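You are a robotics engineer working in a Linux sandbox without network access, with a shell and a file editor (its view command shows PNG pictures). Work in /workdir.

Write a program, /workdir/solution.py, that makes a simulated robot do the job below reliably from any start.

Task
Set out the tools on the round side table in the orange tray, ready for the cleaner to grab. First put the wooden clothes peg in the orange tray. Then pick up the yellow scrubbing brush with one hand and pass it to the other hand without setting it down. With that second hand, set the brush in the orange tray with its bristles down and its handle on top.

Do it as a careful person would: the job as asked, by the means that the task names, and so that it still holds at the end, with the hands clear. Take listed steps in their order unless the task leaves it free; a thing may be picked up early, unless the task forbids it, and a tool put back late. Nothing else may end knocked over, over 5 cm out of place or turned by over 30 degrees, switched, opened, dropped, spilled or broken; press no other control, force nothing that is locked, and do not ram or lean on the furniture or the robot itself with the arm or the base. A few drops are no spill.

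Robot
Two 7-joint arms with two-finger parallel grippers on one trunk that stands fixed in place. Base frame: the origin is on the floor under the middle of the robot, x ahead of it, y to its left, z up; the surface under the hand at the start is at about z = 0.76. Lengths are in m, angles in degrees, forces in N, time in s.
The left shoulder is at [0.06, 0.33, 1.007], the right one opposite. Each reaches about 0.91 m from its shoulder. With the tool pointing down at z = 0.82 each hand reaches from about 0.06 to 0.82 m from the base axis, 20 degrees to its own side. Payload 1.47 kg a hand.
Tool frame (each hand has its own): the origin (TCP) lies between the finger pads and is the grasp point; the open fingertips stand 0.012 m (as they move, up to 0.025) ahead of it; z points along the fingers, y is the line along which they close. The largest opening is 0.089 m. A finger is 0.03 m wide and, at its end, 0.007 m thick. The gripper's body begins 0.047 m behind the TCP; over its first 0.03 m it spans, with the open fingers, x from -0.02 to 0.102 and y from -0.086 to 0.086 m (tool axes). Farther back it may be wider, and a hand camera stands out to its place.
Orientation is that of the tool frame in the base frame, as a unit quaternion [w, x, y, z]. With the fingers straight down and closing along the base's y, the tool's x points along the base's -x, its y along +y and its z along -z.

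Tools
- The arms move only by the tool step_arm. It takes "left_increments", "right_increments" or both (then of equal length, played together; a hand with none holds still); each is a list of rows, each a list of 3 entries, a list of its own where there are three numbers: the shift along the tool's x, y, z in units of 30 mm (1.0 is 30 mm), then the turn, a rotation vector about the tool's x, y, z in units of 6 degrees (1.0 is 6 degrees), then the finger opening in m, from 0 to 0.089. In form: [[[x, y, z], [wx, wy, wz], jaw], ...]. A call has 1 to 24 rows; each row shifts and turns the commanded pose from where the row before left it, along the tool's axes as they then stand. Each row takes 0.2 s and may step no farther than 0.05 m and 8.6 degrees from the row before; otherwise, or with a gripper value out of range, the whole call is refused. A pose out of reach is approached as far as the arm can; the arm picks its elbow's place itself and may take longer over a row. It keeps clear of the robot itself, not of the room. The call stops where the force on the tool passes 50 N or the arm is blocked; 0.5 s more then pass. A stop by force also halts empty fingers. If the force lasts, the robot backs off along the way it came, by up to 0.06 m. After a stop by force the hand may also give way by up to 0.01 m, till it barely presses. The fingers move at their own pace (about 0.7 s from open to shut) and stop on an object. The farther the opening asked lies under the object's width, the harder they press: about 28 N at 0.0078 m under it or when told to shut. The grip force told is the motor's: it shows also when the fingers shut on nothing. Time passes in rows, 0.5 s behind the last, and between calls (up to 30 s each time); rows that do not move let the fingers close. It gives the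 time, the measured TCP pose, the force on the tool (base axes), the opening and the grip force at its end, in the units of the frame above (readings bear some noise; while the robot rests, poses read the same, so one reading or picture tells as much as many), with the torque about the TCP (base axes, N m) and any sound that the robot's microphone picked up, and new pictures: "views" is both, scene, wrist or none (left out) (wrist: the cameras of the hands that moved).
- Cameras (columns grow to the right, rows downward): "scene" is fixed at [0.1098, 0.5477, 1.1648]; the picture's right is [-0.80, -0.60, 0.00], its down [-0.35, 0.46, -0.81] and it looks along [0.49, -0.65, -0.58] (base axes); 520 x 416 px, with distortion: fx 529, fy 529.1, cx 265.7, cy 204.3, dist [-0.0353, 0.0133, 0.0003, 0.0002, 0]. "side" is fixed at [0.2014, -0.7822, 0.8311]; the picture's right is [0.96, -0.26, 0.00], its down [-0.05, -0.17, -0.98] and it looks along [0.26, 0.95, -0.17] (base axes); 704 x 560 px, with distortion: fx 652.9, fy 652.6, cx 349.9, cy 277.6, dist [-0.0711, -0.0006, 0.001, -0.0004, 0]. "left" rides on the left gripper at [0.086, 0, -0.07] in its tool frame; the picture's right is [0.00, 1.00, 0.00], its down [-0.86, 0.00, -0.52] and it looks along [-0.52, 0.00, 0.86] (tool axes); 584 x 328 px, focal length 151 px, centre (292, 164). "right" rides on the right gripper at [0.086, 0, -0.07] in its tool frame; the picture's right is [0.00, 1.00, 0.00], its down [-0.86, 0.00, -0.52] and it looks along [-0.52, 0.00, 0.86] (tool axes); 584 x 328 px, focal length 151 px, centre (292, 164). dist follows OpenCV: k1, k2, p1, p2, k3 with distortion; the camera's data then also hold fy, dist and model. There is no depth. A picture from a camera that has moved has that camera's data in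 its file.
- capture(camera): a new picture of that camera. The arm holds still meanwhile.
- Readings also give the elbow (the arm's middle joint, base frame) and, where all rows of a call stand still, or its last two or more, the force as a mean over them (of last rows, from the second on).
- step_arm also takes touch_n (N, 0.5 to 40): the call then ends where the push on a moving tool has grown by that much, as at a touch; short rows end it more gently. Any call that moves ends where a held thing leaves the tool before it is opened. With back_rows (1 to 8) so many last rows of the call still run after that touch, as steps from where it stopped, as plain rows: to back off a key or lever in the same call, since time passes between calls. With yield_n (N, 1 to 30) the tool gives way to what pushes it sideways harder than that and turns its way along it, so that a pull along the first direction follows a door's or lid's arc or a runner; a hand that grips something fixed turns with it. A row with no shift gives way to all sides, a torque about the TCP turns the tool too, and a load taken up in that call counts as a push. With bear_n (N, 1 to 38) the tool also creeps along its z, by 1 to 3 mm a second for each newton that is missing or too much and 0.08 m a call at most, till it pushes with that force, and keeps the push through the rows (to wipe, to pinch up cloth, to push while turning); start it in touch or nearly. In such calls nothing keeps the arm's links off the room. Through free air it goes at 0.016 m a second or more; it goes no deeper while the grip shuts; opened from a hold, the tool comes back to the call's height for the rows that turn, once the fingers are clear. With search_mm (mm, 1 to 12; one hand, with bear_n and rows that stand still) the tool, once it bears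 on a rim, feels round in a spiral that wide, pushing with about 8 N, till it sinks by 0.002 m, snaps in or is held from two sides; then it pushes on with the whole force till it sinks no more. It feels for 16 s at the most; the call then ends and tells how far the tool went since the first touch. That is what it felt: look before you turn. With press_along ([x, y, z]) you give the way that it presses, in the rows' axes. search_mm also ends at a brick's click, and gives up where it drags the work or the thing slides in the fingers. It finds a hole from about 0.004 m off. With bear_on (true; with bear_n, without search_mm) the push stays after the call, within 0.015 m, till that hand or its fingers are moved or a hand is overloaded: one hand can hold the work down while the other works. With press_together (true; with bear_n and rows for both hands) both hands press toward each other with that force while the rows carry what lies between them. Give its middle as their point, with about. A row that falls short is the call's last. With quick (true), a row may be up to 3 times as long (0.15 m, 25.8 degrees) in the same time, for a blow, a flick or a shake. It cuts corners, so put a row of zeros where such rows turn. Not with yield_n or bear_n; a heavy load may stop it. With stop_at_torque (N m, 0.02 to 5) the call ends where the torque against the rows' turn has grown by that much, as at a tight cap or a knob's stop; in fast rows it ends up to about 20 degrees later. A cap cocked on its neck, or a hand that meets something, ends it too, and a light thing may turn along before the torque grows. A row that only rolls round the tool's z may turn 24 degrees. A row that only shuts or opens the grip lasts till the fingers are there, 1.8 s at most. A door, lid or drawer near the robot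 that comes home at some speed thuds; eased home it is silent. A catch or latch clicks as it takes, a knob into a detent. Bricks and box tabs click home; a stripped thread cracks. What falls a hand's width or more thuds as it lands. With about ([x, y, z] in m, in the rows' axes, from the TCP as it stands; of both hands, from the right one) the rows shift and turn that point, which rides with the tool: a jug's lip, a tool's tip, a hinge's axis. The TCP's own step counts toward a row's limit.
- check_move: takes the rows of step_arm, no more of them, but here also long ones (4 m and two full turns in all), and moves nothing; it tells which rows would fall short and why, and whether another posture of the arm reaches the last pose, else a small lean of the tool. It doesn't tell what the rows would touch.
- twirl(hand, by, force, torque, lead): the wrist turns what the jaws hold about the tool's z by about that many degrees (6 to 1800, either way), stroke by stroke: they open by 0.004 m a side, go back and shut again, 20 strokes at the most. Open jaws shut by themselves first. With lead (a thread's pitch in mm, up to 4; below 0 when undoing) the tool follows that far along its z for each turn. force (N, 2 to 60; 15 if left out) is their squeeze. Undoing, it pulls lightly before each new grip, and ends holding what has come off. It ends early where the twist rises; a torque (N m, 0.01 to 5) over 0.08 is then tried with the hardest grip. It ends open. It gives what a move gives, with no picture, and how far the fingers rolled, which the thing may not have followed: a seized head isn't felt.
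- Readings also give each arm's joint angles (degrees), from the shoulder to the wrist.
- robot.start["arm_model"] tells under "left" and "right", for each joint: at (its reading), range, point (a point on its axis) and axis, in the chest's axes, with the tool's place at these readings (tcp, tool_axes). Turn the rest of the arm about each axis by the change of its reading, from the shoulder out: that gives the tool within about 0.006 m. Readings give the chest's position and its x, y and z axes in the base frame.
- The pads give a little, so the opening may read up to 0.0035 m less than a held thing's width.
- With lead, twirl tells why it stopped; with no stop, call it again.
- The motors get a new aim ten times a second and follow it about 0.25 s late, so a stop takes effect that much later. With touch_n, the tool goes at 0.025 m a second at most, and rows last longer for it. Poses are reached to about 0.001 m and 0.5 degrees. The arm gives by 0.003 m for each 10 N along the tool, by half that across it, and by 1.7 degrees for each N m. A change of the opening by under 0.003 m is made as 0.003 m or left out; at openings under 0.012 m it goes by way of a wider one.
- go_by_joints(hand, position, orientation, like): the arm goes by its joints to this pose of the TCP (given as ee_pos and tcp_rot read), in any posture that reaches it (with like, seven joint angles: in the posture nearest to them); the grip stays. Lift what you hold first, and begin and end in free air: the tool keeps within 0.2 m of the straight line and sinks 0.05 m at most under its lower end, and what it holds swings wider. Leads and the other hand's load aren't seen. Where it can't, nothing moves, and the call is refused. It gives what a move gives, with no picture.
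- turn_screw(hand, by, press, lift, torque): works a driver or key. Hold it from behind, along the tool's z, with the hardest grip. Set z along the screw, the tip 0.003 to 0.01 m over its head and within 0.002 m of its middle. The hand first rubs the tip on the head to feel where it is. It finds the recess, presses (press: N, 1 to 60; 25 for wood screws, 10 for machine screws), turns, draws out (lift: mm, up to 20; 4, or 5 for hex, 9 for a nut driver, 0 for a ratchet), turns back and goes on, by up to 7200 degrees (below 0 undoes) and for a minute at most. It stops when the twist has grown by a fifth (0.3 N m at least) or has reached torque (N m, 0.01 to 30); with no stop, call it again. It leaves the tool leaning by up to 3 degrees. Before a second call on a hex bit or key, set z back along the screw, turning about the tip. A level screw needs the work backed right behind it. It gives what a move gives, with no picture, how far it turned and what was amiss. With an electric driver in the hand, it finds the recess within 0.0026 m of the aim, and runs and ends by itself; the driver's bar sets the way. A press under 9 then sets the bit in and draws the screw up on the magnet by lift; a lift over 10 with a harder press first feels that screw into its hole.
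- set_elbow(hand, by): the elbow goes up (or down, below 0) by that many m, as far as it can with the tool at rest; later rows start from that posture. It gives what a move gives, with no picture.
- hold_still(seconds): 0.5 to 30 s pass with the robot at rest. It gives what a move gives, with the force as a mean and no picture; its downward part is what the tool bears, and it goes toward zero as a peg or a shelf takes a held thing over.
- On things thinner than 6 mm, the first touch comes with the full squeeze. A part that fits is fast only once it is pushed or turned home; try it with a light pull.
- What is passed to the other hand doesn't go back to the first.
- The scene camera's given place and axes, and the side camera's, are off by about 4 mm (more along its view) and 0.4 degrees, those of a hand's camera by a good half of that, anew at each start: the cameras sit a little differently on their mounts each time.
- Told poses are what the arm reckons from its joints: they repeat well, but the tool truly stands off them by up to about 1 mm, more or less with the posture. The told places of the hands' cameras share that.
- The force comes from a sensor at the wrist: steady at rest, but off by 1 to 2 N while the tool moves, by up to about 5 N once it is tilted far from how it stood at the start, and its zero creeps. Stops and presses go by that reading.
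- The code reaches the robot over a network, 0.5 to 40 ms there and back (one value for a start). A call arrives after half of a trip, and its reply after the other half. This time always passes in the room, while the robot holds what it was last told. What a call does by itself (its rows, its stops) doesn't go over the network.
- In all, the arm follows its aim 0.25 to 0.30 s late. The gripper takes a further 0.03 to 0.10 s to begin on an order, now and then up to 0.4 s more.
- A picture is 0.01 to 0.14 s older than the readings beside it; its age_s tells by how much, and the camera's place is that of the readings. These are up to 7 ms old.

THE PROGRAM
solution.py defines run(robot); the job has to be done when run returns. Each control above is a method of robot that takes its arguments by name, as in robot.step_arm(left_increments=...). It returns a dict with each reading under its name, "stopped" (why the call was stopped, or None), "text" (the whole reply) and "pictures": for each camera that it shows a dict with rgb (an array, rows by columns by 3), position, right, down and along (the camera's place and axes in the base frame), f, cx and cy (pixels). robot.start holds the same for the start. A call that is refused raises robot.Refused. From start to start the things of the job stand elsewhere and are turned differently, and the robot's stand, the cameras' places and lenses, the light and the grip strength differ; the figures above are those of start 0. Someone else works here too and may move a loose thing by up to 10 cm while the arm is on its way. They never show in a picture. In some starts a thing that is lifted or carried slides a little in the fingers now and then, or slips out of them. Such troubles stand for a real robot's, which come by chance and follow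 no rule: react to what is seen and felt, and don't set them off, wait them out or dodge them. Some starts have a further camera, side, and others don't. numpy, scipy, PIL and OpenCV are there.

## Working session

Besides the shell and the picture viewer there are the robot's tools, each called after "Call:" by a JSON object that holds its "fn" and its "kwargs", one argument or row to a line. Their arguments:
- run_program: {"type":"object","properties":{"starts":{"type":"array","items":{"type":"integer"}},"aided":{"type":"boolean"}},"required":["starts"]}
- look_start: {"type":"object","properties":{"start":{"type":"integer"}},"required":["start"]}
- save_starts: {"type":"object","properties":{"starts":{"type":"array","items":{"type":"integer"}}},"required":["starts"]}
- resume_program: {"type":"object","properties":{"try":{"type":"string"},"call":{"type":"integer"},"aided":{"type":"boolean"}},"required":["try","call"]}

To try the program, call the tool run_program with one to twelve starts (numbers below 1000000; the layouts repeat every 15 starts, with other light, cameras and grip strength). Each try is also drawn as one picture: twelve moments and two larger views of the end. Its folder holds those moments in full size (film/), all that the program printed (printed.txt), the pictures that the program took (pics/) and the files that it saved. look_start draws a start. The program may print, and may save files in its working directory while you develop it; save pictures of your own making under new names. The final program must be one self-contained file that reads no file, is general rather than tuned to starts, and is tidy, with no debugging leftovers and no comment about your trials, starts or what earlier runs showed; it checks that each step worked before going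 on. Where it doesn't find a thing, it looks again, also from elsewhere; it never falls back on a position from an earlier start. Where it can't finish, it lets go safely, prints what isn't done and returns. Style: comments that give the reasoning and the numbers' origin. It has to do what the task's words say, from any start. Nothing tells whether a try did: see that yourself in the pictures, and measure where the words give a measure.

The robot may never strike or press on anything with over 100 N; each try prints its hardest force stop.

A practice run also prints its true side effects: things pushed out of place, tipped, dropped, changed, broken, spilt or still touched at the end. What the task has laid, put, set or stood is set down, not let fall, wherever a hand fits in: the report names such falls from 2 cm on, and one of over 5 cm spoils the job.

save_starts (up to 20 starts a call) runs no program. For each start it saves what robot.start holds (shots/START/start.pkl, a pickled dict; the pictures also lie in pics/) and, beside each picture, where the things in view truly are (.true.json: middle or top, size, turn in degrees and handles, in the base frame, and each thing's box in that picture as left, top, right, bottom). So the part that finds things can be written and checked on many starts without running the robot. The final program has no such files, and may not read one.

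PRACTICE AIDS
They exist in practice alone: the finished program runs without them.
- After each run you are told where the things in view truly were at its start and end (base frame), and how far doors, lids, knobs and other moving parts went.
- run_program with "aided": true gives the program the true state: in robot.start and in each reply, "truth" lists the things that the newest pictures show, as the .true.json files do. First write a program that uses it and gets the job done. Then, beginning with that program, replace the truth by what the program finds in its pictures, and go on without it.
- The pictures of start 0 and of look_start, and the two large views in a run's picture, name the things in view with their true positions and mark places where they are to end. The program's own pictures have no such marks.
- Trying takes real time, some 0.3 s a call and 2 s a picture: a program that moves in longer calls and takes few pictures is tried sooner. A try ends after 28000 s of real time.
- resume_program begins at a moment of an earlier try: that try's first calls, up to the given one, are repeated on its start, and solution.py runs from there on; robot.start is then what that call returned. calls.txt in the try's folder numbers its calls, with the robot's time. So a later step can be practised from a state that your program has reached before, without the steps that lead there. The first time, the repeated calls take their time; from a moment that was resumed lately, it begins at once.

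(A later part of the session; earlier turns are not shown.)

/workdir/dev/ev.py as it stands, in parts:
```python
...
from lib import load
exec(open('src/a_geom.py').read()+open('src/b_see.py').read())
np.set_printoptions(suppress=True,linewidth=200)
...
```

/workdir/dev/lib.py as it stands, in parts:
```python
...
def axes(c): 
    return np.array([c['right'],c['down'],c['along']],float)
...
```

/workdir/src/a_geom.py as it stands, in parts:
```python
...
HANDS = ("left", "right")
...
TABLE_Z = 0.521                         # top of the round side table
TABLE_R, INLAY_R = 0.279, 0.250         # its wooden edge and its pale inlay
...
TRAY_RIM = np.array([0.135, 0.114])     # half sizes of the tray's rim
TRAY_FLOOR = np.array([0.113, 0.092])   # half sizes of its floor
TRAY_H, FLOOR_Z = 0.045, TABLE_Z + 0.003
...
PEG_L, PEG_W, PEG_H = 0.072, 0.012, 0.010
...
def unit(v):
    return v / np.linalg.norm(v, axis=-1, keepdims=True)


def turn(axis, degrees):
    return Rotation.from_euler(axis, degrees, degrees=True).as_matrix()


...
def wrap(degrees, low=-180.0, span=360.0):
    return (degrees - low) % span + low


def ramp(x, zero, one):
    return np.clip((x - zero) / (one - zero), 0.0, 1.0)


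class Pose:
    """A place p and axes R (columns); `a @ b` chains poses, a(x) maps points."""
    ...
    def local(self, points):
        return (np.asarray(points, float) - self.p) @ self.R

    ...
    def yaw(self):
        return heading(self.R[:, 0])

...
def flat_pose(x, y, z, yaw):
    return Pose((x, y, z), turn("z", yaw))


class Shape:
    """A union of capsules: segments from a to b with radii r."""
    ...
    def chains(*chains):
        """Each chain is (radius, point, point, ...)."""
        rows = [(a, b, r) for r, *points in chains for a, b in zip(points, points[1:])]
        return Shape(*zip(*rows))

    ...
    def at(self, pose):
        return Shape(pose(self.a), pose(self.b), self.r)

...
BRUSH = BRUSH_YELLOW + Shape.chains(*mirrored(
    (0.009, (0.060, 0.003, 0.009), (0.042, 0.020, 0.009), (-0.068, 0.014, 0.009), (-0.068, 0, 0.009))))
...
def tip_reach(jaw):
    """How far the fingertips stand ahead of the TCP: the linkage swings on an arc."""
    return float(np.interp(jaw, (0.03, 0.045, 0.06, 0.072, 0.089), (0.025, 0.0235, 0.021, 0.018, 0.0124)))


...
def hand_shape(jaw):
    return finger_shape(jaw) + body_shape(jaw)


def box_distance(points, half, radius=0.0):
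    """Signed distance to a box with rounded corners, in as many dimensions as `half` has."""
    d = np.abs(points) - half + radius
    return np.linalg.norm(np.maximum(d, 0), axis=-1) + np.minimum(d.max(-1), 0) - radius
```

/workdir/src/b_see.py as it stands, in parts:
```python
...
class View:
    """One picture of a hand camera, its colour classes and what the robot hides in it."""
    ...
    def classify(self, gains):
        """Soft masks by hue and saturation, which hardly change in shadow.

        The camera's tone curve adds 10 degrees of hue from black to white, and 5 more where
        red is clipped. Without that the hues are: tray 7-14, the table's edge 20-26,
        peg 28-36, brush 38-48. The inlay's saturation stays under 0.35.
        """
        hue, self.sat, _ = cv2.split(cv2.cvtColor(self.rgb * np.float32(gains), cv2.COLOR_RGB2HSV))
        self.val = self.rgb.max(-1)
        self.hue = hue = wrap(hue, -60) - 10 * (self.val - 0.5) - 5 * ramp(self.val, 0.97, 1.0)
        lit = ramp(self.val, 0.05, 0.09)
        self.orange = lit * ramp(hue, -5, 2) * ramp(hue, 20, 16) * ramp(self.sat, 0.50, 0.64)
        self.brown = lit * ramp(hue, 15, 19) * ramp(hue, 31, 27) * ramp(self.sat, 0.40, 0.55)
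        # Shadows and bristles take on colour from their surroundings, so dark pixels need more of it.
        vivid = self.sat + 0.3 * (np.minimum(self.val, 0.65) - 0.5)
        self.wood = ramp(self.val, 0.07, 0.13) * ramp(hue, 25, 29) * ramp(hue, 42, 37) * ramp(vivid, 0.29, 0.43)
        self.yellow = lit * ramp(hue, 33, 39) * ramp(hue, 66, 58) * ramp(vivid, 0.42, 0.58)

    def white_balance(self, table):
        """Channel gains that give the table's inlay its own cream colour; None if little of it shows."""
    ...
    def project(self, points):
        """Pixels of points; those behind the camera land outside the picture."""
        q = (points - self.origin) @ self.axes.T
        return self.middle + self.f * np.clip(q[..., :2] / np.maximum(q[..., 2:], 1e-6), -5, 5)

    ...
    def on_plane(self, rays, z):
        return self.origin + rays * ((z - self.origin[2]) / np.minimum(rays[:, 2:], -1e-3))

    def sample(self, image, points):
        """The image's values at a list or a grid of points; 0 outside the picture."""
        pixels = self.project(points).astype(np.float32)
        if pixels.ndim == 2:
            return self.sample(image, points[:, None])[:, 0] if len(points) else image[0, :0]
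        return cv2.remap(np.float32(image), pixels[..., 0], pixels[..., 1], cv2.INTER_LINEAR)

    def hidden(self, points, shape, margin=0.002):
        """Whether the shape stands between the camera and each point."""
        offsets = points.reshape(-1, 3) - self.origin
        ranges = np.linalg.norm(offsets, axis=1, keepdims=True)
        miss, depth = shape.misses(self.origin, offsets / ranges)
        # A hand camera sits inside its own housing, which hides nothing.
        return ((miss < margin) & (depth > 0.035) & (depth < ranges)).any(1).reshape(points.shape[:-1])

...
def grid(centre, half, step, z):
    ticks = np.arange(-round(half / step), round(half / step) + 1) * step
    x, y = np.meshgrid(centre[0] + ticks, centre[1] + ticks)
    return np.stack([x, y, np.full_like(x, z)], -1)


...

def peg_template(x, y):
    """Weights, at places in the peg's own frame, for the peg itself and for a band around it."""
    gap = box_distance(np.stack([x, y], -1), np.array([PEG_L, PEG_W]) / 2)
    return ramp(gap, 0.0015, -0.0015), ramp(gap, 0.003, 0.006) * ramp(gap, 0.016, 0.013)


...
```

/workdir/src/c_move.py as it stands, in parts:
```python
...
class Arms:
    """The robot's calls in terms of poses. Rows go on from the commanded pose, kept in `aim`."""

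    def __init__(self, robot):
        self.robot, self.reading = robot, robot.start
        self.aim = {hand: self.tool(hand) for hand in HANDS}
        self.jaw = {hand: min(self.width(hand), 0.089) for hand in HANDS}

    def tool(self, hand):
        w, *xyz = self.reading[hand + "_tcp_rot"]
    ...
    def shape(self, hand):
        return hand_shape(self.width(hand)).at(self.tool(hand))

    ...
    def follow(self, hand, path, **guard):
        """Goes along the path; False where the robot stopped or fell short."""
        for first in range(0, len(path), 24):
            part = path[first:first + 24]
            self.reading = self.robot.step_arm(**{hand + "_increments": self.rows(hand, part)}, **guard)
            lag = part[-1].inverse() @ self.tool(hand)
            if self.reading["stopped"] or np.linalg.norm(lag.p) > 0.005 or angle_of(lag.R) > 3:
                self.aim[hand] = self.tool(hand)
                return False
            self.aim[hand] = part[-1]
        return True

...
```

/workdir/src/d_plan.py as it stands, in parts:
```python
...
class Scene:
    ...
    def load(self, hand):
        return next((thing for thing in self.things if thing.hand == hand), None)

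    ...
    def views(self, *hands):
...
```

Call:
{"fn": "run_program", "kwargs": {
  "starts": [3],
  "aided": true
}}

```text
start 3: the program crashed; ended at 167 s after 198 calls; force stops 0; side effects: none; picture: runs/008_start3/film.png
truly, at the start (base frame, m): clothes peg middle [0.429, 0.042, 0.526], turned -94.0 degrees; orange tray top [0.589, 0.175, 0.524], turned -57.0 degrees; scrubbing brush middle [0.481, -0.064, 0.563], turned 42.0 degrees; clear spray bottle trigger middle [0.685, 0.115, 0.675], turned to -0.0 degrees (shut 0.0, open 20.0); spray head middle [0.694, 0.131, 0.621], turned 62.0 degrees; round side table middle [0.602, 0.043, 0.261], turned -45.0 degrees; spray bottle middle [0.698, 0.139, 0.596], turned 62.0 degrees; plastic tray middle [0.589, 0.175, 0.543], turned -57.0 degrees
truly, at the end (base frame, m): clothes peg middle [0.429, 0.042, 0.526], turned -94.0 degrees; orange tray top [0.589, 0.175, 0.524], turned -57.0 degrees; scrubbing brush middle [0.481, -0.064, 0.563], turned 42.0 degrees; spray head middle [0.694, 0.131, 0.621], turned 62.0 degrees; clear spray bottle trigger middle [0.685, 0.115, 0.675], turned to -0.0 degrees (shut 0.0, open 20.0); plastic tray middle [0.589, 0.175, 0.543], turned -57.0 degrees; spray bottle middle [0.698, 0.139, 0.596], turned 62.0 degrees
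truly, parts that move: clear spray bottle trigger turns from 0 (shut) to 20 (open) degrees: -0 at the start, -0 to -0 on the way, -0 at the end; floor bin lid turns from 0 (shut) to 98 (open) degrees: -0 at the start, -0 to -0 on the way, -0 at the end
Trying again: the peg has moved.
Trying again: the peg has moved.
Trying again: the peg has moved.
Trying again: the peg has moved.
Trying again: the peg has moved.
Trying again: the peg has moved.
Trying again: the peg has moved.
Trying again: the peg has moved.
Trying again: the peg has moved.
Trying again: the peg has moved.
Trying again: the peg has moved.
Trying again: the peg has moved.
Trying again: the left hand met something on its way in.
Trying again: the left hand met something on its way in.
Trying again: the left hand met something on its way in.
Traceback (most recent call last):
  File "solution.py", line 1193, in run
    try:_run(_Rob(robot))
        ~~~~^^^^^^^^^^^^^
  File "solution.py", line 1124, in run
    Job(robot).run()
    ~~~~~~~~~~~~~~^^
  File "solution.py", line 1119, in run
    self.park(hand)
    ~~~~~~~~~^^^^^^
  File "solution.py", line 962, in park
    self.mover.travel(hand, REST[hand], REST[hand].moved((-0.06, 0, 0.06)))
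    ~~~~~~~~~~~~~~~~~^^^^^^^^^^^^^^^^^^^^^^^^^^^^^^^^^^^^^^^^^^^^^^^^^^^^^^
  File "solution.py", line 814, in travel
    self.approach(hand, [Dock(k, pose, pose, self.arms.width(hand)) for k, pose in enumerate(poses)])
    ~~~~~~~~~~~~~^^^^^^^^^^^^^^^^^^^^^^^^^^^^^^^^^^^^^^^^^^^^^^^^^^^^^^^^^^^^^^^^^^^^^^^^^^^^^^^^^^^^
  File "solution.py", line 1178, in _approach
    t=_time.process_time();d=_ap(s,hand,docks)
                             ~~~^^^^^^^^^^^^^^
  File "solution.py", line 808, in approach
    raise Setback(f"the {hand} hand stopped on its way")
<run_path>.Setback: the left hand stopped on its way
```

```bash
cd /workdir && head -50 runs/008_start3/log.txt | cut -c1-200; echo ...; tail -22 runs/008_start3/log.txt | cut -c1-260
```

```text
   2.2   #1 l 8 [450, 289, 841] y165 l0 w 88.8 F [0, 0, 0] [84, -12, -79, 142, -18, 42, -176] e 1.3 
   5.2   #2 r 11 [450, -290, 840] y205 l0 w 88.8 F [0, 0, 0] [-91, 22, 96, 142, -32, 45, -175] e 1.28 
   5.2     find_table lr [0.6   0.04  0.521]
   5.2   view 0
   5.2     find_tray lr err[-1, 1, -22] y0 t0/0
   5.2     find_bottle lr err[-2, 1, -72] y-62 t0/0
   5.2     find_brush lr err[1, 1, 0] y0 t0/0 m0.91
   5.2     find_peg lr err[0, -5, 0] y1 t0/0 s0.50
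   5.2 pick left peg
   5.2   view 1
   5.2     find_tray lr same
   5.2     find_brush lr err[2, 1, 0] y0 t0/0 m0.91
   5.2     find_peg lr err[0, -7, 0] y1 t0/0 s0.51
  10.3   #8 l 17 [429, 35, 637] y267 l0 w 88.8 F [0, 0, 0] [170, -57, -135, 118, -71, 39, -8] e 1.13 
  10.3   dock l c0.6 [429, 35, 548] y267 l0 jaw 0.04 room 12 cpu0.1
  10.3   view 2
  10.3     find_tray l same
  10.3     find_brush l err[2, -4, 0] y1 t0/0 m0.85
  10.3     find_peg l err[2, -5, 0] y0 t0/0 s0.54
  11.5   #11 l 1 [431, 37, 638] y266 l0 w 88.8 F [0, 0, 0] [169, -58, -134, 117, -72, 40, -9] e 1.13 
  11.5   dock l c0.0 [431, 37, 548] y266 l0 jaw 0.04 room 12 cpu0.1
  12.7   #12 l 1 [431, 37, 637] y266 l0 w 40.4 F [0, 0, 0] [169, -58, -134, 117, -72, 40, -9] e 1.13 
  15.3   #13 l 10 [431, 38, 587] y266 l0 w 40.4 F [0, 0, 0] [166, -72, -131, 112, -85, 46, -5] e 1.07 
  15.3   view 3
  15.3     find_peg l err[2, -6, 0] y1 t0/0 s0.46
  17.7   #15 l 9 [431, 38, 547] y266 l0 w 40.4 F [0, 0, 0] [166, -79, -132, 108, -91, 47, -4] e 1.03 
  17.7   view 4
  17.7     find_peg l err[2, -5, 0] y0 t0/0 s0.32
  19.2   #17 l 4 [432, 38, 638] y266 l0 w 40.4 F [0, 0, 0] [160, -69, -122, 117, -83, 52, -6] e 1.09 
  19.2 SETBACK the peg has moved
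  19.2 pick left peg
  19.2   view 5
  19.2     find_tray lr same
  19.2     find_brush lr err[3, 0, 0] y-3 t0/0 m0.67
  19.2     find_peg lr err[2, -5, 0] y1 t0/0 s0.47
  20.7   #21 l 1 [431, 37, 638] y267 l0 w 40.4 F [0, 0, 0] [160, -69, -122, 117, -83, 52, -5] e 1.09 
  20.7   dock l c0.0 [431, 37, 548] y267 l0 jaw 0.04 room 12 cpu0.1
  20.7   view 6
  20.7     find_tray l same
  20.7     find_brush l err[2, -3, 0] y2 t0/0 m0.87
  20.7     find_peg l err[2, -5, 0] y0 t0/0 s0.52
  21.9   #24 l 1 [431, 37, 638] y267 l0 w 40.4 F [0, 0, 0] [160, -69, -122, 117, -83, 53, -6] e 1.09 
  21.9   dock l c0.0 [431, 37, 548] y266 l0 jaw 0.04 room 12 cpu0.1
  22.7   #25 l 1 [431, 37, 638] y267 l0 w 40.4 F [0, 0, 0] [160, -69, -122, 117, -83, 52, -6] e 1.09 
  25.3   #26 l 10 [432, 38, 587] y267 l0 w 40.4 F [0, 0, 0] [163, -74, -128, 112, -88, 49, -4] e 1.06 
  25.3   view 7
  25.3     find_peg l err[2, -6, 0] y1 t0/0 s0.48
  27.7   #28 l 9 [432, 38, 548] y267 l0 w 40.4 F [0, 0, 0] [166, -79, -131, 108, -91, 48, -4] e 1.03 
  27.7   view 8
  27.7     find_peg l err[2, -5, 0] y0 t0/0 s0.36
...
 152.3 SETBACK the left hand met something on its way in
 152.3 pick left peg
 152.3   view 55
 152.3     find_tray lr same
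 152.3     find_brush lr err[3, 1, 0] y-3 t0/0 m0.67
 152.3     find_peg lr err[2, -5, 0] y0 t0/0 s0.45
 153.9   #188 l 1 [432, 38, 643] y266 l0 w 40.4 F [0, -1, 0] [159, -68, -122, 117, -82, 53, -6] e 1.09 
 153.9   dock l c0.0 [431, 37, 548] y266 l0 jaw 0.04 room 12 cpu0.1
 153.9   view 56
 153.9     find_tray l same
 153.9     find_brush l err[2, -4, 0] y1 t0/0 m0.85
 153.9     find_peg l err[2, -5, 0] y1 t0/0 s0.51
 155.4   #191 l 1 [432, 38, 643] y267 l0 w 40.4 F [0, 0, 0] [159, -68, -122, 117, -82, 53, -6] e 1.09 
 155.4   dock l c0.0 [431, 37, 548] y267 l0 jaw 0.04 room 12 cpu0.1
 156.2   #192 l 1 [432, 38, 643] y267 l0 w 40.4 F [0, 0, 0] [159, -68, -122, 117, -82, 53, -6] e 1.09 
 158.8   #193 l 10 [432, 38, 592] y267 l0 w 40.4 F [0, -1, 0] [163, -74, -127, 113, -88, 50, -4] e 1.06 
 158.8   view 57
 158.8     find_peg l err[2, -4, 0] y0 t0/0 s0.52
 161.2   #195 l 9 [432, 38, 553] y267 l0 w 40.4 F [-1, -1, 0] [165, -79, -130, 108, -92, 48, -3] e 1.03 
 162.7   #196 l 4 [431, 38, 643] y267 l0 w 40.4 F [0, 0, 0] [159, -68, -122, 117, -82, 53, -6] e 1.09 
 162.7 SETBACK the left hand met something on its way in
 166.7   #198 l 16 [450, 290, 845] y165 l0 w 40.4 F [0, 0, 0] [97, -60, -82, 137, -64, 74, -143] e 1.16 
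```

```bash
cd /workdir && grep -E '^ *[0-9.]+ +#' runs/008_start3/log.txt | awk '{print $2,$4,$5,$6,$7}' | sed -n '8,75p' | tr '\n' ';'; cat > dev/vw.py <<'EOF'
import sys,pickle,glob;sys.path.insert(0,'dev')
exec(''.join(open(f).read() for f in sorted(glob.glob('src/*.py'))))
np.set_printoptions(suppress=True,linewidth=200)
def tool(s,h):
    q=s[h+'_tcp_rot'];return Pose(s[h+'_ee_pos'],Rotation.from_quat([*q[1:],q[0]]).as_matrix())
def views_of(s):
    rb=hand_shape(s['left_grip_width']).at(tool(s,'left'))+hand_shape(s['right_grip_width']).at(tool(s,'right'))
    return [View(c,p,rb,s['gains'].get(c,(1,1,1))) for c,p in s['pictures'].items()]
def loadrun(r): return pickle.load(open(glob.glob(f'runs/{r}/views.pkl')[0],'rb'))
if __name__=='__main__':
    # vw.py mask name run:view:cam ...
    mask,name=sys.argv[1:3];ims=[]
    for a in sys.argv[3:]:
        r,k,c=a.split(':');s=loadrun(r)[int(k)];v=[v for v in views_of(s) if v.hand[0]==c][0]
        im=np.ascontiguousarray(s['pictures'][v.hand]['rgb'][:,:,2::-1]);m=cv2.cvtColor(np.uint8(getattr(v,mask)*255),cv2.COLOR_GRAY2BGR)
        if name=='all':ims.append(np.hstack([im,m]));continue
        t=[t for n,t in s['truth'].items() if name in n][0];P=np.array(t['centre']);px=v.project(P[None])[0]
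        h=max(20,int((.06 if name=='peg' else .12)*v.f/((P-v.origin)@v.axes[2])));f=lambda i:cv2.resize(cv2.getRectSubPix(i,(2*h,2*h),tuple(map(float,px))),(260,260),interpolation=cv2.INTER_CUBIC)
        ims.append(np.vstack([f(im),f(m)]))
    if name=='all':out=np.vstack(ims)
    else:
        while len(ims)>6 and len(ims)%6:ims.append(ims[0]*0)
        out=np.vstack([np.hstack(ims[i:i+6]) for i in range(0,len(ims),6)])
    cv2.imwrite('dev/m1.png',out)
EOF
python3 dev/vw.py wood peg 008_start3:1:l 008_start3:1:r 008_start3:2:l 008_start3:3:l 008_start3:4:l
```

```text
#17 4 [432, 38, 638];#21 1 [431, 37, 638];#24 1 [431, 37, 638];#25 1 [431, 37, 638];#26 10 [432, 38, 587];#28 9 [432, 38, 548];#30 4 [432, 37, 638];#34 1 [432, 37, 638];#37 1 [432, 37, 638];#38 1 [432, 37, 638];#39 10 [432, 38, 588];#41 9 [432, 38, 549];#43 4 [431, 37, 638];#47 1 [432, 38, 639];#50 1 [432, 37, 638];#51 1 [432, 37, 638];#52 10 [432, 38, 589];#54 9 [432, 37, 549];#56 4 [432, 37, 639];#60 1 [432, 38, 639];#63 1 [432, 38, 639];#64 1 [432, 38, 639];#65 10 [432, 38, 588];#67 9 [431, 38, 549];#69 4 [431, 38, 639];#73 1 [431, 37, 639];#76 1 [431, 37, 639];#77 1 [431, 37, 639];#78 10 [431, 37, 590];#80 9 [431, 38, 549];#82 4 [431, 37, 640];#86 1 [431, 37, 640];#89 1 [431, 37, 640];#90 1 [431, 37, 640];#91 10 [431, 38, 590];#93 9 [431, 37, 550];#95 4 [431, 38, 640];#99 1 [432, 38, 640];#102 1 [432, 39, 640];#103 1 [432, 39, 640];#104 10 [431, 38, 590];#106 9 [431, 39, 550];#108 4 [431, 39, 640];#112 1 [432, 38, 640];#115 1 [432, 38, 641];#116 1 [432, 38, 641];#117 10 [432, 37, 591];#119 9 [432, 38, 551];#121 4 [431, 38, 640];#125 1 [432, 36, 641];#128 1 [431, 36, 641];#129 1 [431, 36, 641];#130 10 [431, 35, 591];#132 9 [431, 36, 551];#134 4 [431, 36, 641];#138 1 [432, 37, 641];#141 1 [432, 38, 641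];#142 1 [432, 38, 641];#143 10 [431, 38, 591];#145 9 [432, 38, 551];#147 4 [431, 38, 641];#151 1 [431, 38, 642];#154 1 [431, 38, 642];#155 1 [431, 38, 642];#156 10 [431, 38, 592];#158 9 [431, 38, 552];#160 4 [431, 38, 642];#164 1 [431, 38, 642];
```

View /workdir/dev/m1.png

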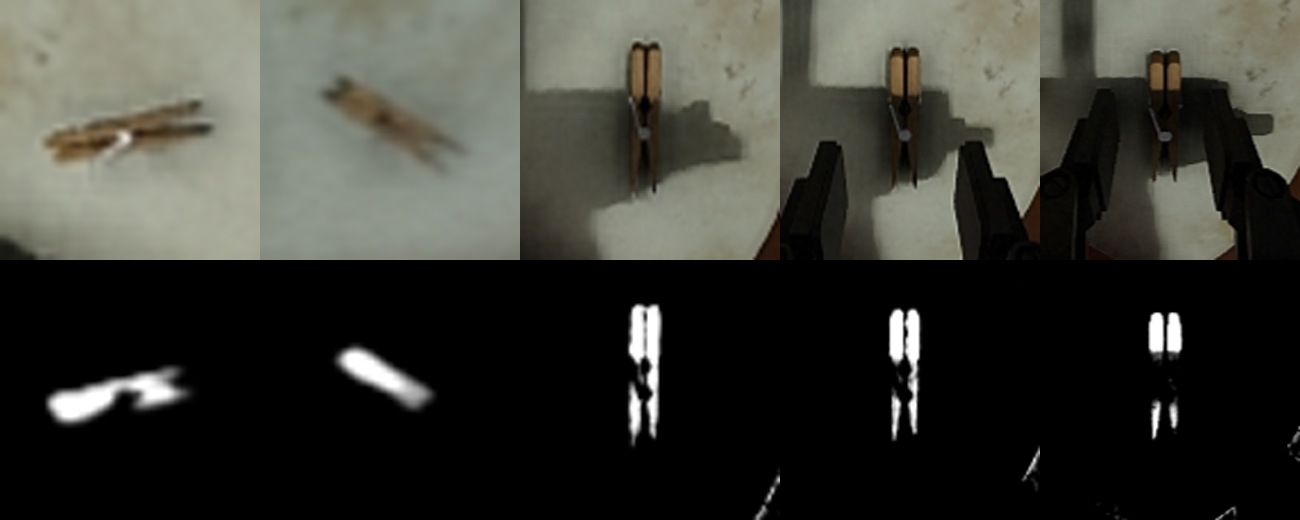

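```bash
cd /workdir && export OMP_NUM_THREADS=1 && python3 - <<'EOF'
import re
s=open('src/b_see.py').read()
i=s.index('def peg_template')
s=s[:i]+'''def peg_template(yaw, shift=(0, 0)):
    """Weights on a 2 mm grid for the peg itself and for a band around it."""
    offsets = (grid((0, 0), 0.054, 0.002, 0) - (*shift, 0)) @ turn("z", yaw)
    gap = box_distance(offsets[..., :2], np.array([PEG_L, PEG_W]) / 2)
    parts = ramp(gap, 0.0015, -0.0015), ramp(gap, 0.003, 0.006) * ramp(gap, 0.016, 0.013)
    return [np.float32(part / part.sum()) for part in parts]


def wood_map(views, points, covers, tray):
    """How much each of a grid of points looks like wood, and how well it is seen at all."""
    coarse = points[::2, ::2]
    outside = box_distance(tray.local(coarse)[..., :2], TRAY_FLOOR) > 0
    wood, seen = np.zeros((2, *points.shape[:2]), np.float32)
    for view in views:
        at_rim = view.on_plane(unit(coarse.reshape(-1, 3) - view.origin), TABLE_Z + TRAY_H)
        over_rim = box_distance(tray.local(at_rim)[:, :2], TRAY_RIM, 0.02).reshape(outside.shape) < 0.003
        free = ~view.hidden(coarse, view.robot + covers) & ~(over_rim & outside)
        free = np.kron(free, np.ones((2, 2)))[:len(points), :len(points)]
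        # Nearer views are sharper and count for more; deep shadow tells nothing.
        weight = free * view.sample(ramp(view.val, 0.05, 0.11), points) * 0.09 / ((points - view.origin) ** 2).sum(-1)
        wood += weight * view.sample(view.wood, points)
        seen += weight
    wood = np.float32(wood / np.maximum(seen, 0.1))
    # The spring and the gap between the peg's tails are filled in.
    return cv2.morphologyEx(wood, cv2.MORPH_CLOSE, np.ones((5, 5), np.uint8)), np.float32(ramp(seen, 0.0, 0.1))


def find_peg(views, centre, reach, covers, tray):
    """The best pose for a lying peg within reach of centre, and its score (1 is perfect).

    The pictures are laid flat at the height of the peg's middle and searched for a bar of wood
    colour that has none around it. `covers` is what may hide the table, beside the hands.
    """
    points = grid(centre, reach + 0.054, 0.002, TABLE_Z + PEG_H / 2)
    points[box_distance(tray.local(points)[..., :2], TRAY_FLOOR) < 0, 2] += FLOOR_Z - TABLE_Z
    wood, known = wood_map(views, points, covers, tray)
    known = np.maximum(known, wood)

    def score(template, total):
        # Up to a third of the peg may be hidden at no loss.
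        bar, band = (total(wood, part) / np.maximum(total(known, part), 0.67) for part in template)
        return bar - band

    def everywhere(image, part):
        return cv2.filter2D(image, -1, part, borderType=cv2.BORDER_CONSTANT)

    def at_best(image, part):
        return (image[row - 27:row + 28, column - 27:column + 28] * part).sum()

    allowed = np.linalg.norm(points[..., :2] - centre[:2], axis=-1) < reach - 0.002
    maps = np.where(allowed, [score(peg_template(yaw), everywhere) for yaw in range(0, 180, 10)], -1)
    k, row, column = np.unravel_index(maps.argmax(), maps.shape)
    start = np.array([0, 0, 10 * k])        # mm, mm, degrees
    best = minimize(lambda q: -score(peg_template(q[2], q[:2] / 1000), at_best), start, method="Nelder-Mead",
                    options={"initial_simplex": start + np.diag([2, 2, 4, 0])[:, :3], "xatol": 0.1, "fatol": 1e-3})
    x, y, z = points[row, column] + (*best.x[:2] / 1000, 0)
    return flat_pose(x, y, z, best.x[2]), -best.fun
'''
s=s.replace("self.wood = ramp(self.val, 0.07, 0.13) * ramp(hue, 25, 29)","self.wood = lit * ramp(hue, 25, 29)")
open('src/b_see.py','w').write(s)

s=open('src/c_move.py').read()
s=s.replace('''    """The robot's calls in terms of poses. Rows go on from the commanded pose, kept in `aim`."""''','''    """The robot's calls in terms of poses."""''')
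s=s.replace('''        self.aim = {hand: self.tool(hand) for hand in HANDS}\n''','')
s=s.replace('''                self.aim[hand] = self.tool(hand)\n''','').replace('''            self.aim[hand] = part[-1]\n''','')
open('src/c_move.py','w').write(s)
for f in('c_move','d_plan','e_job'):
    s=open(f'src/{f}.py').read();s=re.sub(r'\.aim\[([^\]]+)\]',r'.tool(\1)',s);open(f'src/{f}.py','w').write(s)
EOF
cat > dev/evpeg.py <<'EOF'
import sys;sys.path.insert(0,'dev')
exec(open('dev/vw.py').read().split("if __name__")[0])
from lib import load
def tp(T,n): t=T[n];return flat_pose(*t['centre'][:2],t['centre'][2]-{'clothes peg':0,'scrubbing brush':.042,'plastic tray':.022}[n],t['yaw'])
def test(tag,V,T):
    tr,br,pg=tp(T,'plastic tray'),tp(T,'scrubbing brush'),tp(T,'clothes peg');tb=tr.p+[.0125,-.1315,0]
    p,sc=find_peg(V,tb,TABLE_R,BRUSH.at(br),tr)
    _,fs=find_peg(V,tb,TABLE_R,BRUSH.at(br)+Shape.chains((.02,*pg([(-.03,0,0),(.03,0,0)]))),tr)
    return np.r_[pg.local(p.p)[:2]*1e3,wrap(p.yaw()-pg.yaw(),-90,180),sc*100,fs*100,100*min(np.linalg.norm(v.origin-pg.p) for v in V)]
if sys.argv[1]=='starts':
    E=[]
    for i in range(60):
        s,T=load(i);s['gains']={};s['pictures']={c:s['pictures'][c] for c in HANDS};V=views_of(s)
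        for v in V:
            g=v.white_balance(tp(T,'plastic tray').p+[.0125,-.1315,0])
            if g is not None:v.classify(g)
        e=test(i,V,T);E.append(e)
        if (abs(e[:3])>7).any() or e[3]<55 or e[4]>38:print(i,e.round())
    print(np.percentile(E,[5,50,95],axis=0).round(1))
else:
    r=sys.argv[1];S=loadrun(r)
    for k in map(int,sys.argv[2:]):print(k,test(k,views_of(S[k]),S[k]['truth']).round())
EOF
python3 dev/evpeg.py 008_start3 0 1 2 3 4 5 6 7 8; python3 dev/evpeg.py starts
```

```text
0 [ 6. -0.  0. 52. 50. 47.]
1 [ 6. -0.  1. 53. 51. 47.]
2 [ 5.  2. -0. 75. 44. 20.]
3 [ 5.  2.  0. 76. 43. 16.]
4 [ 5.  2.  0. 68. 32. 13.]
5 [ 5.  3.  1. 62. 66. 20.]
6 [ 4.  3.  0. 75. 60. 20.]
7 [ 5.  2.  1. 78. 57. 16.]
8 [ 4.  2.  0. 76. 36. 13.]
0 [-268.  376.   49.   48.   48.   44.]
1 [ 3.  1. -1. 83. 87. 38.]
2 [ 3.  0. -1. 72. 82. 41.]
3 [ 4. -2.  1. 67. 72. 34.]
4 [-3.  0. -3. 71. 86. 42.]
5 [-1. -2.  0. 84. 89. 43.]
6 [ 2. -1.  0. 89. 95. 35.]
7 [ 7.  0. -1. 78. 87. 40.]
8 [ 4. -1.  1. 69. 87. 41.]
9 [ 2.  2.  2. 88. 90. 46.]
10 [-3.  3.  9. 75. 66. 44.]
11 [ 1. -1.  0. 80. 91. 40.]
12 [ 2.  2. -1. 85. 84. 37.]
13 [ 1.  0.  1. 83. 83. 34.]
14 [ 2. -2.  0. 87. 97. 35.]
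15 [-6.  6.  7. 32. 25. 43.]
16 [ 3.  1. -1. 72. 75. 44.]
17 [ 4. -3. -3. 88. 50. 37.]
18 [ 6. -2.  0. 75. 87. 36.]
19 [ 3.  0.  1. 63. 91. 36.]
20 [ 3. -2. -1. 90. 95. 44.]
21 [-0.  0. -2. 72. 90. 39.]
22 [ 9.  0. -2. 70. 73. 32.]
23 [-0.  1. -2. 84. 90. 37.]
24 [12.  3.  0. 85. 93. 46.]
25 [ 1. -2. -1. 96. 88. 40.]
26 [ 3. -0. -1. 75. 74. 37.]
27 [-1.  1. -1. 85. 72. 41.]
28 [-0.  1.  0. 83. 89. 41.]
29 [ 1. -0.  1. 91. 95. 38.]
30 [ 0. -1. -1. 87. 55. 36.]
31 [ 1. -1. -2. 83. 85. 37.]
32 [ 7. -1. -1. 79. 85. 43.]
33 [ 4. -3.  1. 74. 79. 34.]
34 [ 1.  1. -1. 86. 93. 40.]
35 [ 6. -3. -1. 73. 72. 44.]
36 [ 5. -2. -2. 85. 96. 33.]
37 [ 8. -0. -0. 77. 79. 39.]
38 [ 9. -2. -2. 67. 73. 39.]
39 [ 3.  3. -0. 81. 82. 40.]
40 [ 3. -1. -1. 85. 86. 38.]
41 [ 3. -2.  2. 64. 85. 44.]
42 [-1.  2. -1. 80. 83. 32.]
43 [ 1. -2.  0. 69. 89. 42.]
44 [ 3. -1. -1. 92. 96. 38.]
45 [ 4. -7. -2. 90. 50. 42.]
46 [ 4.  2. -2. 85. 86. 41.]
47 [ 2. -6. -2. 93. 47. 38.]
48 [ 6. -2.  0. 79. 50. 42.]
49 [ 1. -2. -1. 70. 54. 33.]
50 [ 1. -2. -0. 70. 85. 38.]
51 [ 2. -5.  2. 69. 72. 45.]
52 [ 5. -1.  1. 71. 86. 37.]
53 [ 1. -2. -0. 80. 80. 42.]
54 [ 6. -0. -1. 87. 93. 41.]
55 [ 5. -3.  1. 78. 94. 39.]
56 [ 4.  1.  1. 73. 91. 37.]
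57 [  68. -444.   21.   34.   34.   46.]
58 [ 1.  1. -2. 75. 90. 39.]
59 [ 3.  3. -0. 74. 87. 37.]
[[-2.7 -4.9 -2.4 62.7 48.  33.2]
 [ 2.6 -0.7 -0.5 78.7 85.5 39.3]
 [ 8.6  2.8  7.5 91.2 95.1 45.2]]
```

```bash
cd /workdir && export OMP_NUM_THREADS=1 && cat > dev/t.py <<'EOF'
import sys;sys.path.insert(0,'dev')
exec(open('dev/vw.py').read().split("if __name__")[0])
from lib import load
def side_offset(view, tool, jaw):
    ys=np.arange(-0.075,0.07501,0.00025);zs=tip_reach(jaw)-np.arange(0.003,0.03,0.001)
    y,z=np.meshgrid(ys,zs)
    img=np.log(view.sample(view.val,tool(np.stack([np.full_like(y,0.015),y,z],-1)))+0.03)
    g=np.gradient(img,axis=1)*(np.abs(np.abs(y)-jaw/2-0.002)<0.018)
    sh=np.arange(-56,57)
    c=np.array([-(g*np.roll(g[:,::-1],s,1)).sum() for s in sh])/(g*g).sum()
    return sh[c.argmax()]*0.00025/2,c.max(),img
E=[];ims=[]
for i in range(60):
    s,T=load(i);s['gains']={};s['pictures']={c:s['pictures'][c] for c in HANDS}
    r=[side_offset(v,tool(s,v.hand),s[v.hand+'_grip_width']) for v in views_of(s)]
    E.append([r[0][0]*1e3,r[0][1],r[1][0]*1e3,r[1][1]])
    if i<6:ims+=[r[0][2],r[1][2]]
E=np.array(E);print(E[:,0].round(1),E[:,2].round(1),np.percentile(E[:,[1,3]],[0,10,50],axis=0).round(2),E.std(0))
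for k,s in enumerate(loadrun('008_start3')[:6]):print(k,[np.round(side_offset(v,tool(s,v.hand),s[v.hand+'_grip_width'])[:2],4) for v in views_of(s)])
cv2.imwrite('dev/m1.png',cv2.resize(np.exp(np.vstack(ims))*300,None,fx=1.5,fy=2))
EOF
python3 dev/t.py
python3 - <<'EOF'
s=open('/workdir/dev/evpeg.py').read()
s=s.replace("""    _,fs=find_peg(V,tb,TABLE_R,BRUSH.at(br)+Shape.chains((.02,*pg([(-.03,0,0),(.03,0,0)]))),tr)
""","""    global wood_map;wm=wood_map
    def wood_map(v,pts,*a):
        w,k=wm(v,pts,*a);return np.float32(w*(box_distance(pg.local(pts)[...,:2],np.array([.045,.015]))>0)),k
    fp,fs=find_peg(V,tb,TABLE_R,BRUSH.at(br),tr);wood_map=wm
    if fs>.38:print('   false at',(fp.p-tb).round(3),'r',np.linalg.norm((fp.p-tb)[:2]).round(3),'tray',tr.local(fp.p)[:2].round(3),'brush',br.local(fp.p)[:2].round(3))
""")
open('/workdir/dev/evpeg.py','w').write(s)
EOF
python3 dev/evpeg.py starts;python3 dev/evpeg.py 008_start3 0 2 3 4 5
```

```text
[ 1.6 -0.1  0.1 -1.2  0.  -0.2  0.5  1.2  1.6  0.5  4.8 -0.6 -0.4 -1.  -1.4 -2.3 -0.4  5.1 -1.4  0.5  0.1  0.2  1.2 -1.   2.8 -1.9 -1.9  3.8 -0.8  1.4 -0.9 -0.6 -1.9 -1.8  2.1 -2.1 -4.8  0.5 -3.6
 -1.2 -0.6  0.4 -1.4  0.5  0.2  4.   0.1 -2.4  4.1 -1.8 -6.1  1.2 -1.2 -1.1  1.1  0.2  0.2  0.5  0.9 -1.8] [ 0.6 -2.  -0.2  1.5 -2.3  0.1 -0.2 -0.9  0.6  0.1  0.  -0.9 -0.4 -0.8  1.  -1.1 -1.  -5.  -1.6 -3.3 -0.4 -0.5  5.1 -0.1 -1.4  0.8  1.  -1.  -0.9 -0.4  1.8 -0.1 -0.5 -1.5 -0.6 -0.9 -0.6 -1.1 -2.3
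 -0.1  0.9 -2.3 -4.8  0.4 -1.4 -0.6 -1.1 -4.  -0.6  5.5 -0.6 -1.8 -3.3 -1.9 -0.1  0.  -1.8  3.3 -1.1 -1.9] [[0.1  0.1 ]
 [0.15 0.15]
 [0.47 0.58]] [2.03252204 0.26516648 1.79778027 0.26577397]
0 [array([-0.001 ,  0.7995]), array([0.0004, 0.8465])]
1 [array([-0.001 ,  0.8212]), array([0.0009, 0.844 ])]
2 [array([-0.0012,  0.6578])]
3 [array([-0.0014,  0.8024])]
4 [array([-0.0016,  0.6325])]
5 [array([-0.0016,  0.5922]), array([0.0012, 0.8642])]
   false at [0.207 0.131 0.005] r 0.245 tray [0.12  0.184] brush [-0.179 -0.333]
0 [-268.  376.   49.   48.   48.   44.]
   false at [0.251 0.102 0.005] r 0.271 tray [0.168 0.205] brush [-0.232  0.388]
1 [ 3.  1. -1. 83. 58. 38.]
   false at [0.219 0.124 0.005] r 0.252 tray [0.133 0.19 ] brush [0.074 0.418]
2 [ 3.  0. -1. 72. 46. 41.]
   false at [0.213 0.124 0.005] r 0.247 tray [0.129 0.185] brush [0.408 0.098]
4 [-3.  0. -3. 71. 39. 42.]
   false at [0.226 0.106 0.005] r 0.249 tray [0.151 0.186] brush [-0.228 -0.403]
6 [ 2. -1.  0. 89. 44. 35.]
   false at [0.237 0.081 0.005] r 0.251 tray [0.178 0.182] brush [-0.036 -0.379]
7 [ 7.  0. -1. 78. 55. 40.]
   false at [0.221 0.121 0.005] r 0.252 tray [0.136 0.19 ] brush [0.095 0.415]
8 [ 4. -1.  1. 69. 48. 41.]
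   false at [0.218 0.111 0.005] r 0.245 tray [0.143 0.182] brush [0.181 0.33 ]
9 [ 2.  2.  2. 88. 45. 46.]
10 [-3.  3.  9. 75. 36. 44.]
   false at [0.266 0.018 0.005] r 0.266 tray [0.247 0.172] brush [-0.417  0.132]
11 [ 1. -1.  0. 80. 44. 40.]
   false at [0.163 0.174 0.005] r 0.239 tray [0.06  0.171] brush [ 0.416 -0.12 ]
12 [ 2.  2. -1. 85. 63. 37.]
   false at [0.218 0.116 0.005] r 0.247 tray [0.138 0.185] brush [0.077 0.412]
13 [ 1.  0.  1. 83. 47. 34.]
   false at [-0.031 -0.254  0.005] r 0.256 tray [ 0.313 -0.226] brush [0.082 0.099]
14 [ 2. -2.  0. 87. 55. 35.]
15 [-6.  6.  7. 32. 26. 43.]
   false at [-0.136 -0.227  0.005] r 0.265 tray [ 0.233 -0.299] brush [ 0.077 -0.015]
16 [ 3.  1. -1. 72. 53. 44.]
   false at [0.226 0.102 0.005] r 0.247 tray [0.155 0.183] brush [0.095 0.407]
17 [ 4. -3. -3. 88. 50. 37.]
   false at [ 0.188 -0.133  0.005] r 0.23 tray [0.331 0.025] brush [ 0.213 -0.225]
18 [ 6. -2.  0. 75. 48. 36.]
   false at [0.24  0.063 0.005] r 0.248 tray [0.195 0.174] brush [0.413 0.031]
19 [ 3.  0.  1. 63. 39. 36.]
   false at [0.196 0.161 0.005] r 0.254 tray [0.088 0.191] brush [ 0.053 -0.392]
22 [ 9.  0. -2. 70. 47. 32.]
   false at [0.225 0.112 0.005] r 0.252 tray [0.146 0.189] brush [0.105 0.413]
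23 [-0.  1. -2. 84. 45. 37.]
   false at [0.215 0.119 0.005] r 0.246 tray [0.135 0.184] brush [0.174 0.336]
24 [12.  3.  0. 85. 45. 46.]
   false at [0.22  0.119 0.005] r 0.25 tray [0.137 0.188] brush [-0.31  -0.249]
25 [ 1. -2. -1. 96. 45. 40.]
   false at [0.244 0.    0.005] r 0.244 tray [0.249 0.144] brush [-0.389  0.133]
26 [ 3. -0. -1. 75. 45. 37.]
   false at [0.234 0.073 0.005] r 0.245 tray [0.184 0.175] brush [ 0.353 -0.228]
27 [-1.  1. -1. 85. 54. 41.]
   false at [0.212 0.125 0.005] r 0.246 tray [0.128 0.185] brush [0.068 0.414]
28 [-0.  1.  0. 83. 49. 41.]
   false at [0.217 0.107 0.005] r 0.242 tray [0.146 0.179] brush [-0.348  0.186]
29 [ 1. -0.  1. 91. 53. 38.]
   false at [0.15  0.186 0.005] r 0.239 tray [0.042 0.166] brush [-0.321  0.291]
31 [ 1. -1. -2. 83. 52. 37.]
   false at [ 0.243 -0.005  0.005] r 0.243 tray [0.254 0.139] brush [ 0.338 -0.167]
33 [ 4. -3.  1. 74. 45. 34.]
   false at [0.226 0.104 0.005] r 0.249 tray [0.152 0.185] brush [0.413 0.075]
34 [ 1.  1. -1. 86. 53. 40.]
   false at [0.233 0.101 0.005] r 0.253 tray [0.159 0.189] brush [-0.017 -0.387]
37 [ 8. -0. -0. 77. 52. 39.]
   false at [0.177 0.17  0.005] r 0.246 tray [0.071 0.18 ] brush [0.03  0.407]
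38 [ 9. -2. -2. 67. 48. 39.]
   false at [ 0.172 -0.131  0.005] r 0.217 tray [0.321 0.012] brush [0.25  0.094]
39 [ 3.  3. -0. 81. 42. 40.]
   false at [0.227 0.146 0.005] r 0.27 tray [0.118 0.209] brush [-0.314 -0.277]
40 [ 3. -1. -1. 85. 44. 38.]
   false at [0.219 0.104 0.005] r 0.243 tray [0.149 0.179] brush [-0.43   0.035]
41 [ 3. -2.  2. 64. 48. 44.]
   false at [0.217 0.126 0.005] r 0.251 tray [0.13  0.189] brush [ 0.394 -0.189]
42 [-1.  2. -1. 80. 63. 32.]
   false at [0.214 0.127 0.005] r 0.249 tray [0.127 0.187] brush [0.068 0.416]
43 [ 1. -2.  0. 69. 52. 42.]
   false at [0.226 0.101 0.005] r 0.248 tray [0.155 0.184] brush [-0.208 -0.313]
45 [ 4. -7. -2. 90. 50. 42.]
   false at [ 0.252 -0.003  0.005] r 0.252 tray [0.257 0.149] brush [-0.127  0.384]
46 [ 4.  2. -2. 85. 52. 41.]
   false at [0.227 0.096 0.005] r 0.247 tray [0.16  0.182] brush [0.099 0.404]
47 [ 2. -6. -2. 93. 47. 38.]
   false at [0.228 0.093 0.005] r 0.246 tray [0.164 0.181] brush [ 0.393 -0.085]
48 [ 6. -2.  0. 79. 46. 42.]
   false at [0.197 0.146 0.005] r 0.245 tray [0.102 0.183] brush [0.081 0.449]
50 [ 1. -2. -0. 70. 40. 38.]
   false at [0.234 0.13  0.005] r 0.268 tray [0.136 0.206] brush [-0.218 -0.427]
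51 [ 2. -5.  2. 69. 48. 45.]
   false at [0.196 0.129 0.005] r 0.235 tray [0.115 0.173] brush [ 0.027 -0.374]
52 [ 5. -1.  1. 71. 53. 37.]
   false at [0.221 0.113 0.005] r 0.248 tray [0.142 0.186] brush [0.182 0.334]
54 [ 6. -0. -1. 87. 57. 41.]
   false at [0.24  0.027 0.005] r 0.241 tray [0.225 0.155] brush [-0.341 -0.16 ]
55 [ 5. -3.  1. 78. 54. 39.]
   false at [0.173 0.176 0.005] r 0.247 tray [0.064 0.18 ] brush [-0.436 -0.05 ]
56 [ 4.  1.  1. 73. 53. 37.]
57 [  68. -444.   21.   34.   34.   46.]
   false at [0.201 0.137 0.005] r 0.243 tray [0.112 0.182] brush [0.052 0.414]
58 [ 1.  1. -2. 75. 49. 39.]
   false at [0.238 0.076 0.005] r 0.25 tray [0.183 0.18 ] brush [-0.327  0.218]
59 [ 3.  3. -0. 74. 51. 37.]
[[-2.7 -4.9 -2.4 62.7 32.4 33.2]
 [ 2.6 -0.7 -0.5 78.7 46.8 39.3]
 [ 8.6  2.8  7.5 91.2 56.8 45.2]]
0 [ 6. -0.  0. 52. 35. 47.]
   false at [0.239 0.063 0.005] r 0.247 tray [0.195 0.173] brush [ 0.381 -0.114]
2 [ 5.  2. -0. 75. 44. 20.]
   false at [0.221 0.084 0.005] r 0.237 tray [0.167 0.17 ] brush [ 0.382 -0.086]
3 [ 5.  2.  0. 76. 43. 16.]
4 [ 5.  2.  0. 68. 19. 13.]
   false at [-0.189 -0.175  0.005] r 0.258 tray [ 0.16  -0.315] brush [-0.096 -0.004]
5 [ 5.  3.  1. 62. 41. 20.][ WARN:0@2.703] global loadsave.cpp:1063 imwrite_ Unsupported depth image for selected encoder is fallbacked to CV_8U.
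```

```bash
cd /workdir && export OMP_NUM_THREADS=1 && cat > dev/tunepeg.py <<'EOF'
import sys;sys.path.insert(0,'dev')
exec(open('dev/vw.py').read().split("if __name__")[0])
from lib import load
def tp(T,n): t=T[n];return flat_pose(*t['centre'][:2],t['centre'][2]-{'clothes peg':0,'scrubbing brush':.042,'plastic tray':.022}[n],t['yaw'])
pos=[];neg=[]
for i in range(60):
    s,T=load(i);s['gains']={};s['pictures']={c:s['pictures'][c] for c in HANDS};V=views_of(s)
    tr,br,pg=tp(T,'plastic tray'),tp(T,'scrubbing brush'),tp(T,'clothes peg');tb=tr.p+[.0125,-.1315,0]
    for v in V:
        g=v.white_balance(tb)
        if g is not None:v.classify(g)
        F=np.dstack([v.hue,v.sat,v.val])
        P=pg(np.c_[np.linspace(-.02,.03,12),np.zeros((12,2))]);P=P[~v.hidden(P,v.robot+BRUSH.at(br),.004)]
        if len(P) and np.linalg.norm(pg.p-v.origin)<.5:
            # best of a few sideways shifts
            C=[v.sample(F,P+pg.R[:,1]*d) for d in np.arange(-.005,.0051,.001)];pos.append(max(C,key=lambda c:(c[:,0].clip(0,35)*c[:,1]).mean()))
        P=grid(tb,.285,.004,.526).reshape(-1,3);r=np.linalg.norm((P-tb)[:,:2],axis=1)
        P=P[(r<.285)&(box_distance(pg.local(P)[:,:2],np.array([.05,.02]))>0)];P=P[~v.hidden(P,v.robot+BRUSH.at(br),.006)]
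        neg.append(v.sample(F,P))
pos=np.vstack(pos);neg=np.vstack(neg);pos=pos[pos[:,2]>.08];neg=neg[neg[:,2]>.08]
ims=[]
for lo,hi in((.08,.25),(.25,.55),(.55,1.01)):
    def H(X):
        X=X[(X[:,2]>lo)&(X[:,2]<hi)];return np.histogram2d(X[:,1],X[:,0],bins=(80,80),range=((0.1,.9),(10,50)))[0]
    a,b=H(pos),H(neg);im=np.dstack([np.zeros_like(a),np.log1p(a)*110,np.log1p(b)*36]).clip(0,255).astype(np.uint8)
    im=cv2.resize(im,None,fx=5,fy=5,interpolation=0)
    for k in range(0,400,50):cv2.line(im,(k,0),(k,399),(160,60,60));cv2.line(im,(0,k),(399,k),(160,60,60));cv2.putText(im,str(10+k//10),(k,12),0,.4,(255,255,255));cv2.putText(im,f"{.1+k/500:.1f}",(0,k+24),0,.4,(255,255,255))
    ims.append(im)
cv2.imwrite('dev/m1.png',np.hstack(ims))
EOF
python3 dev/tunepeg.py
```

```text
(no output)
```

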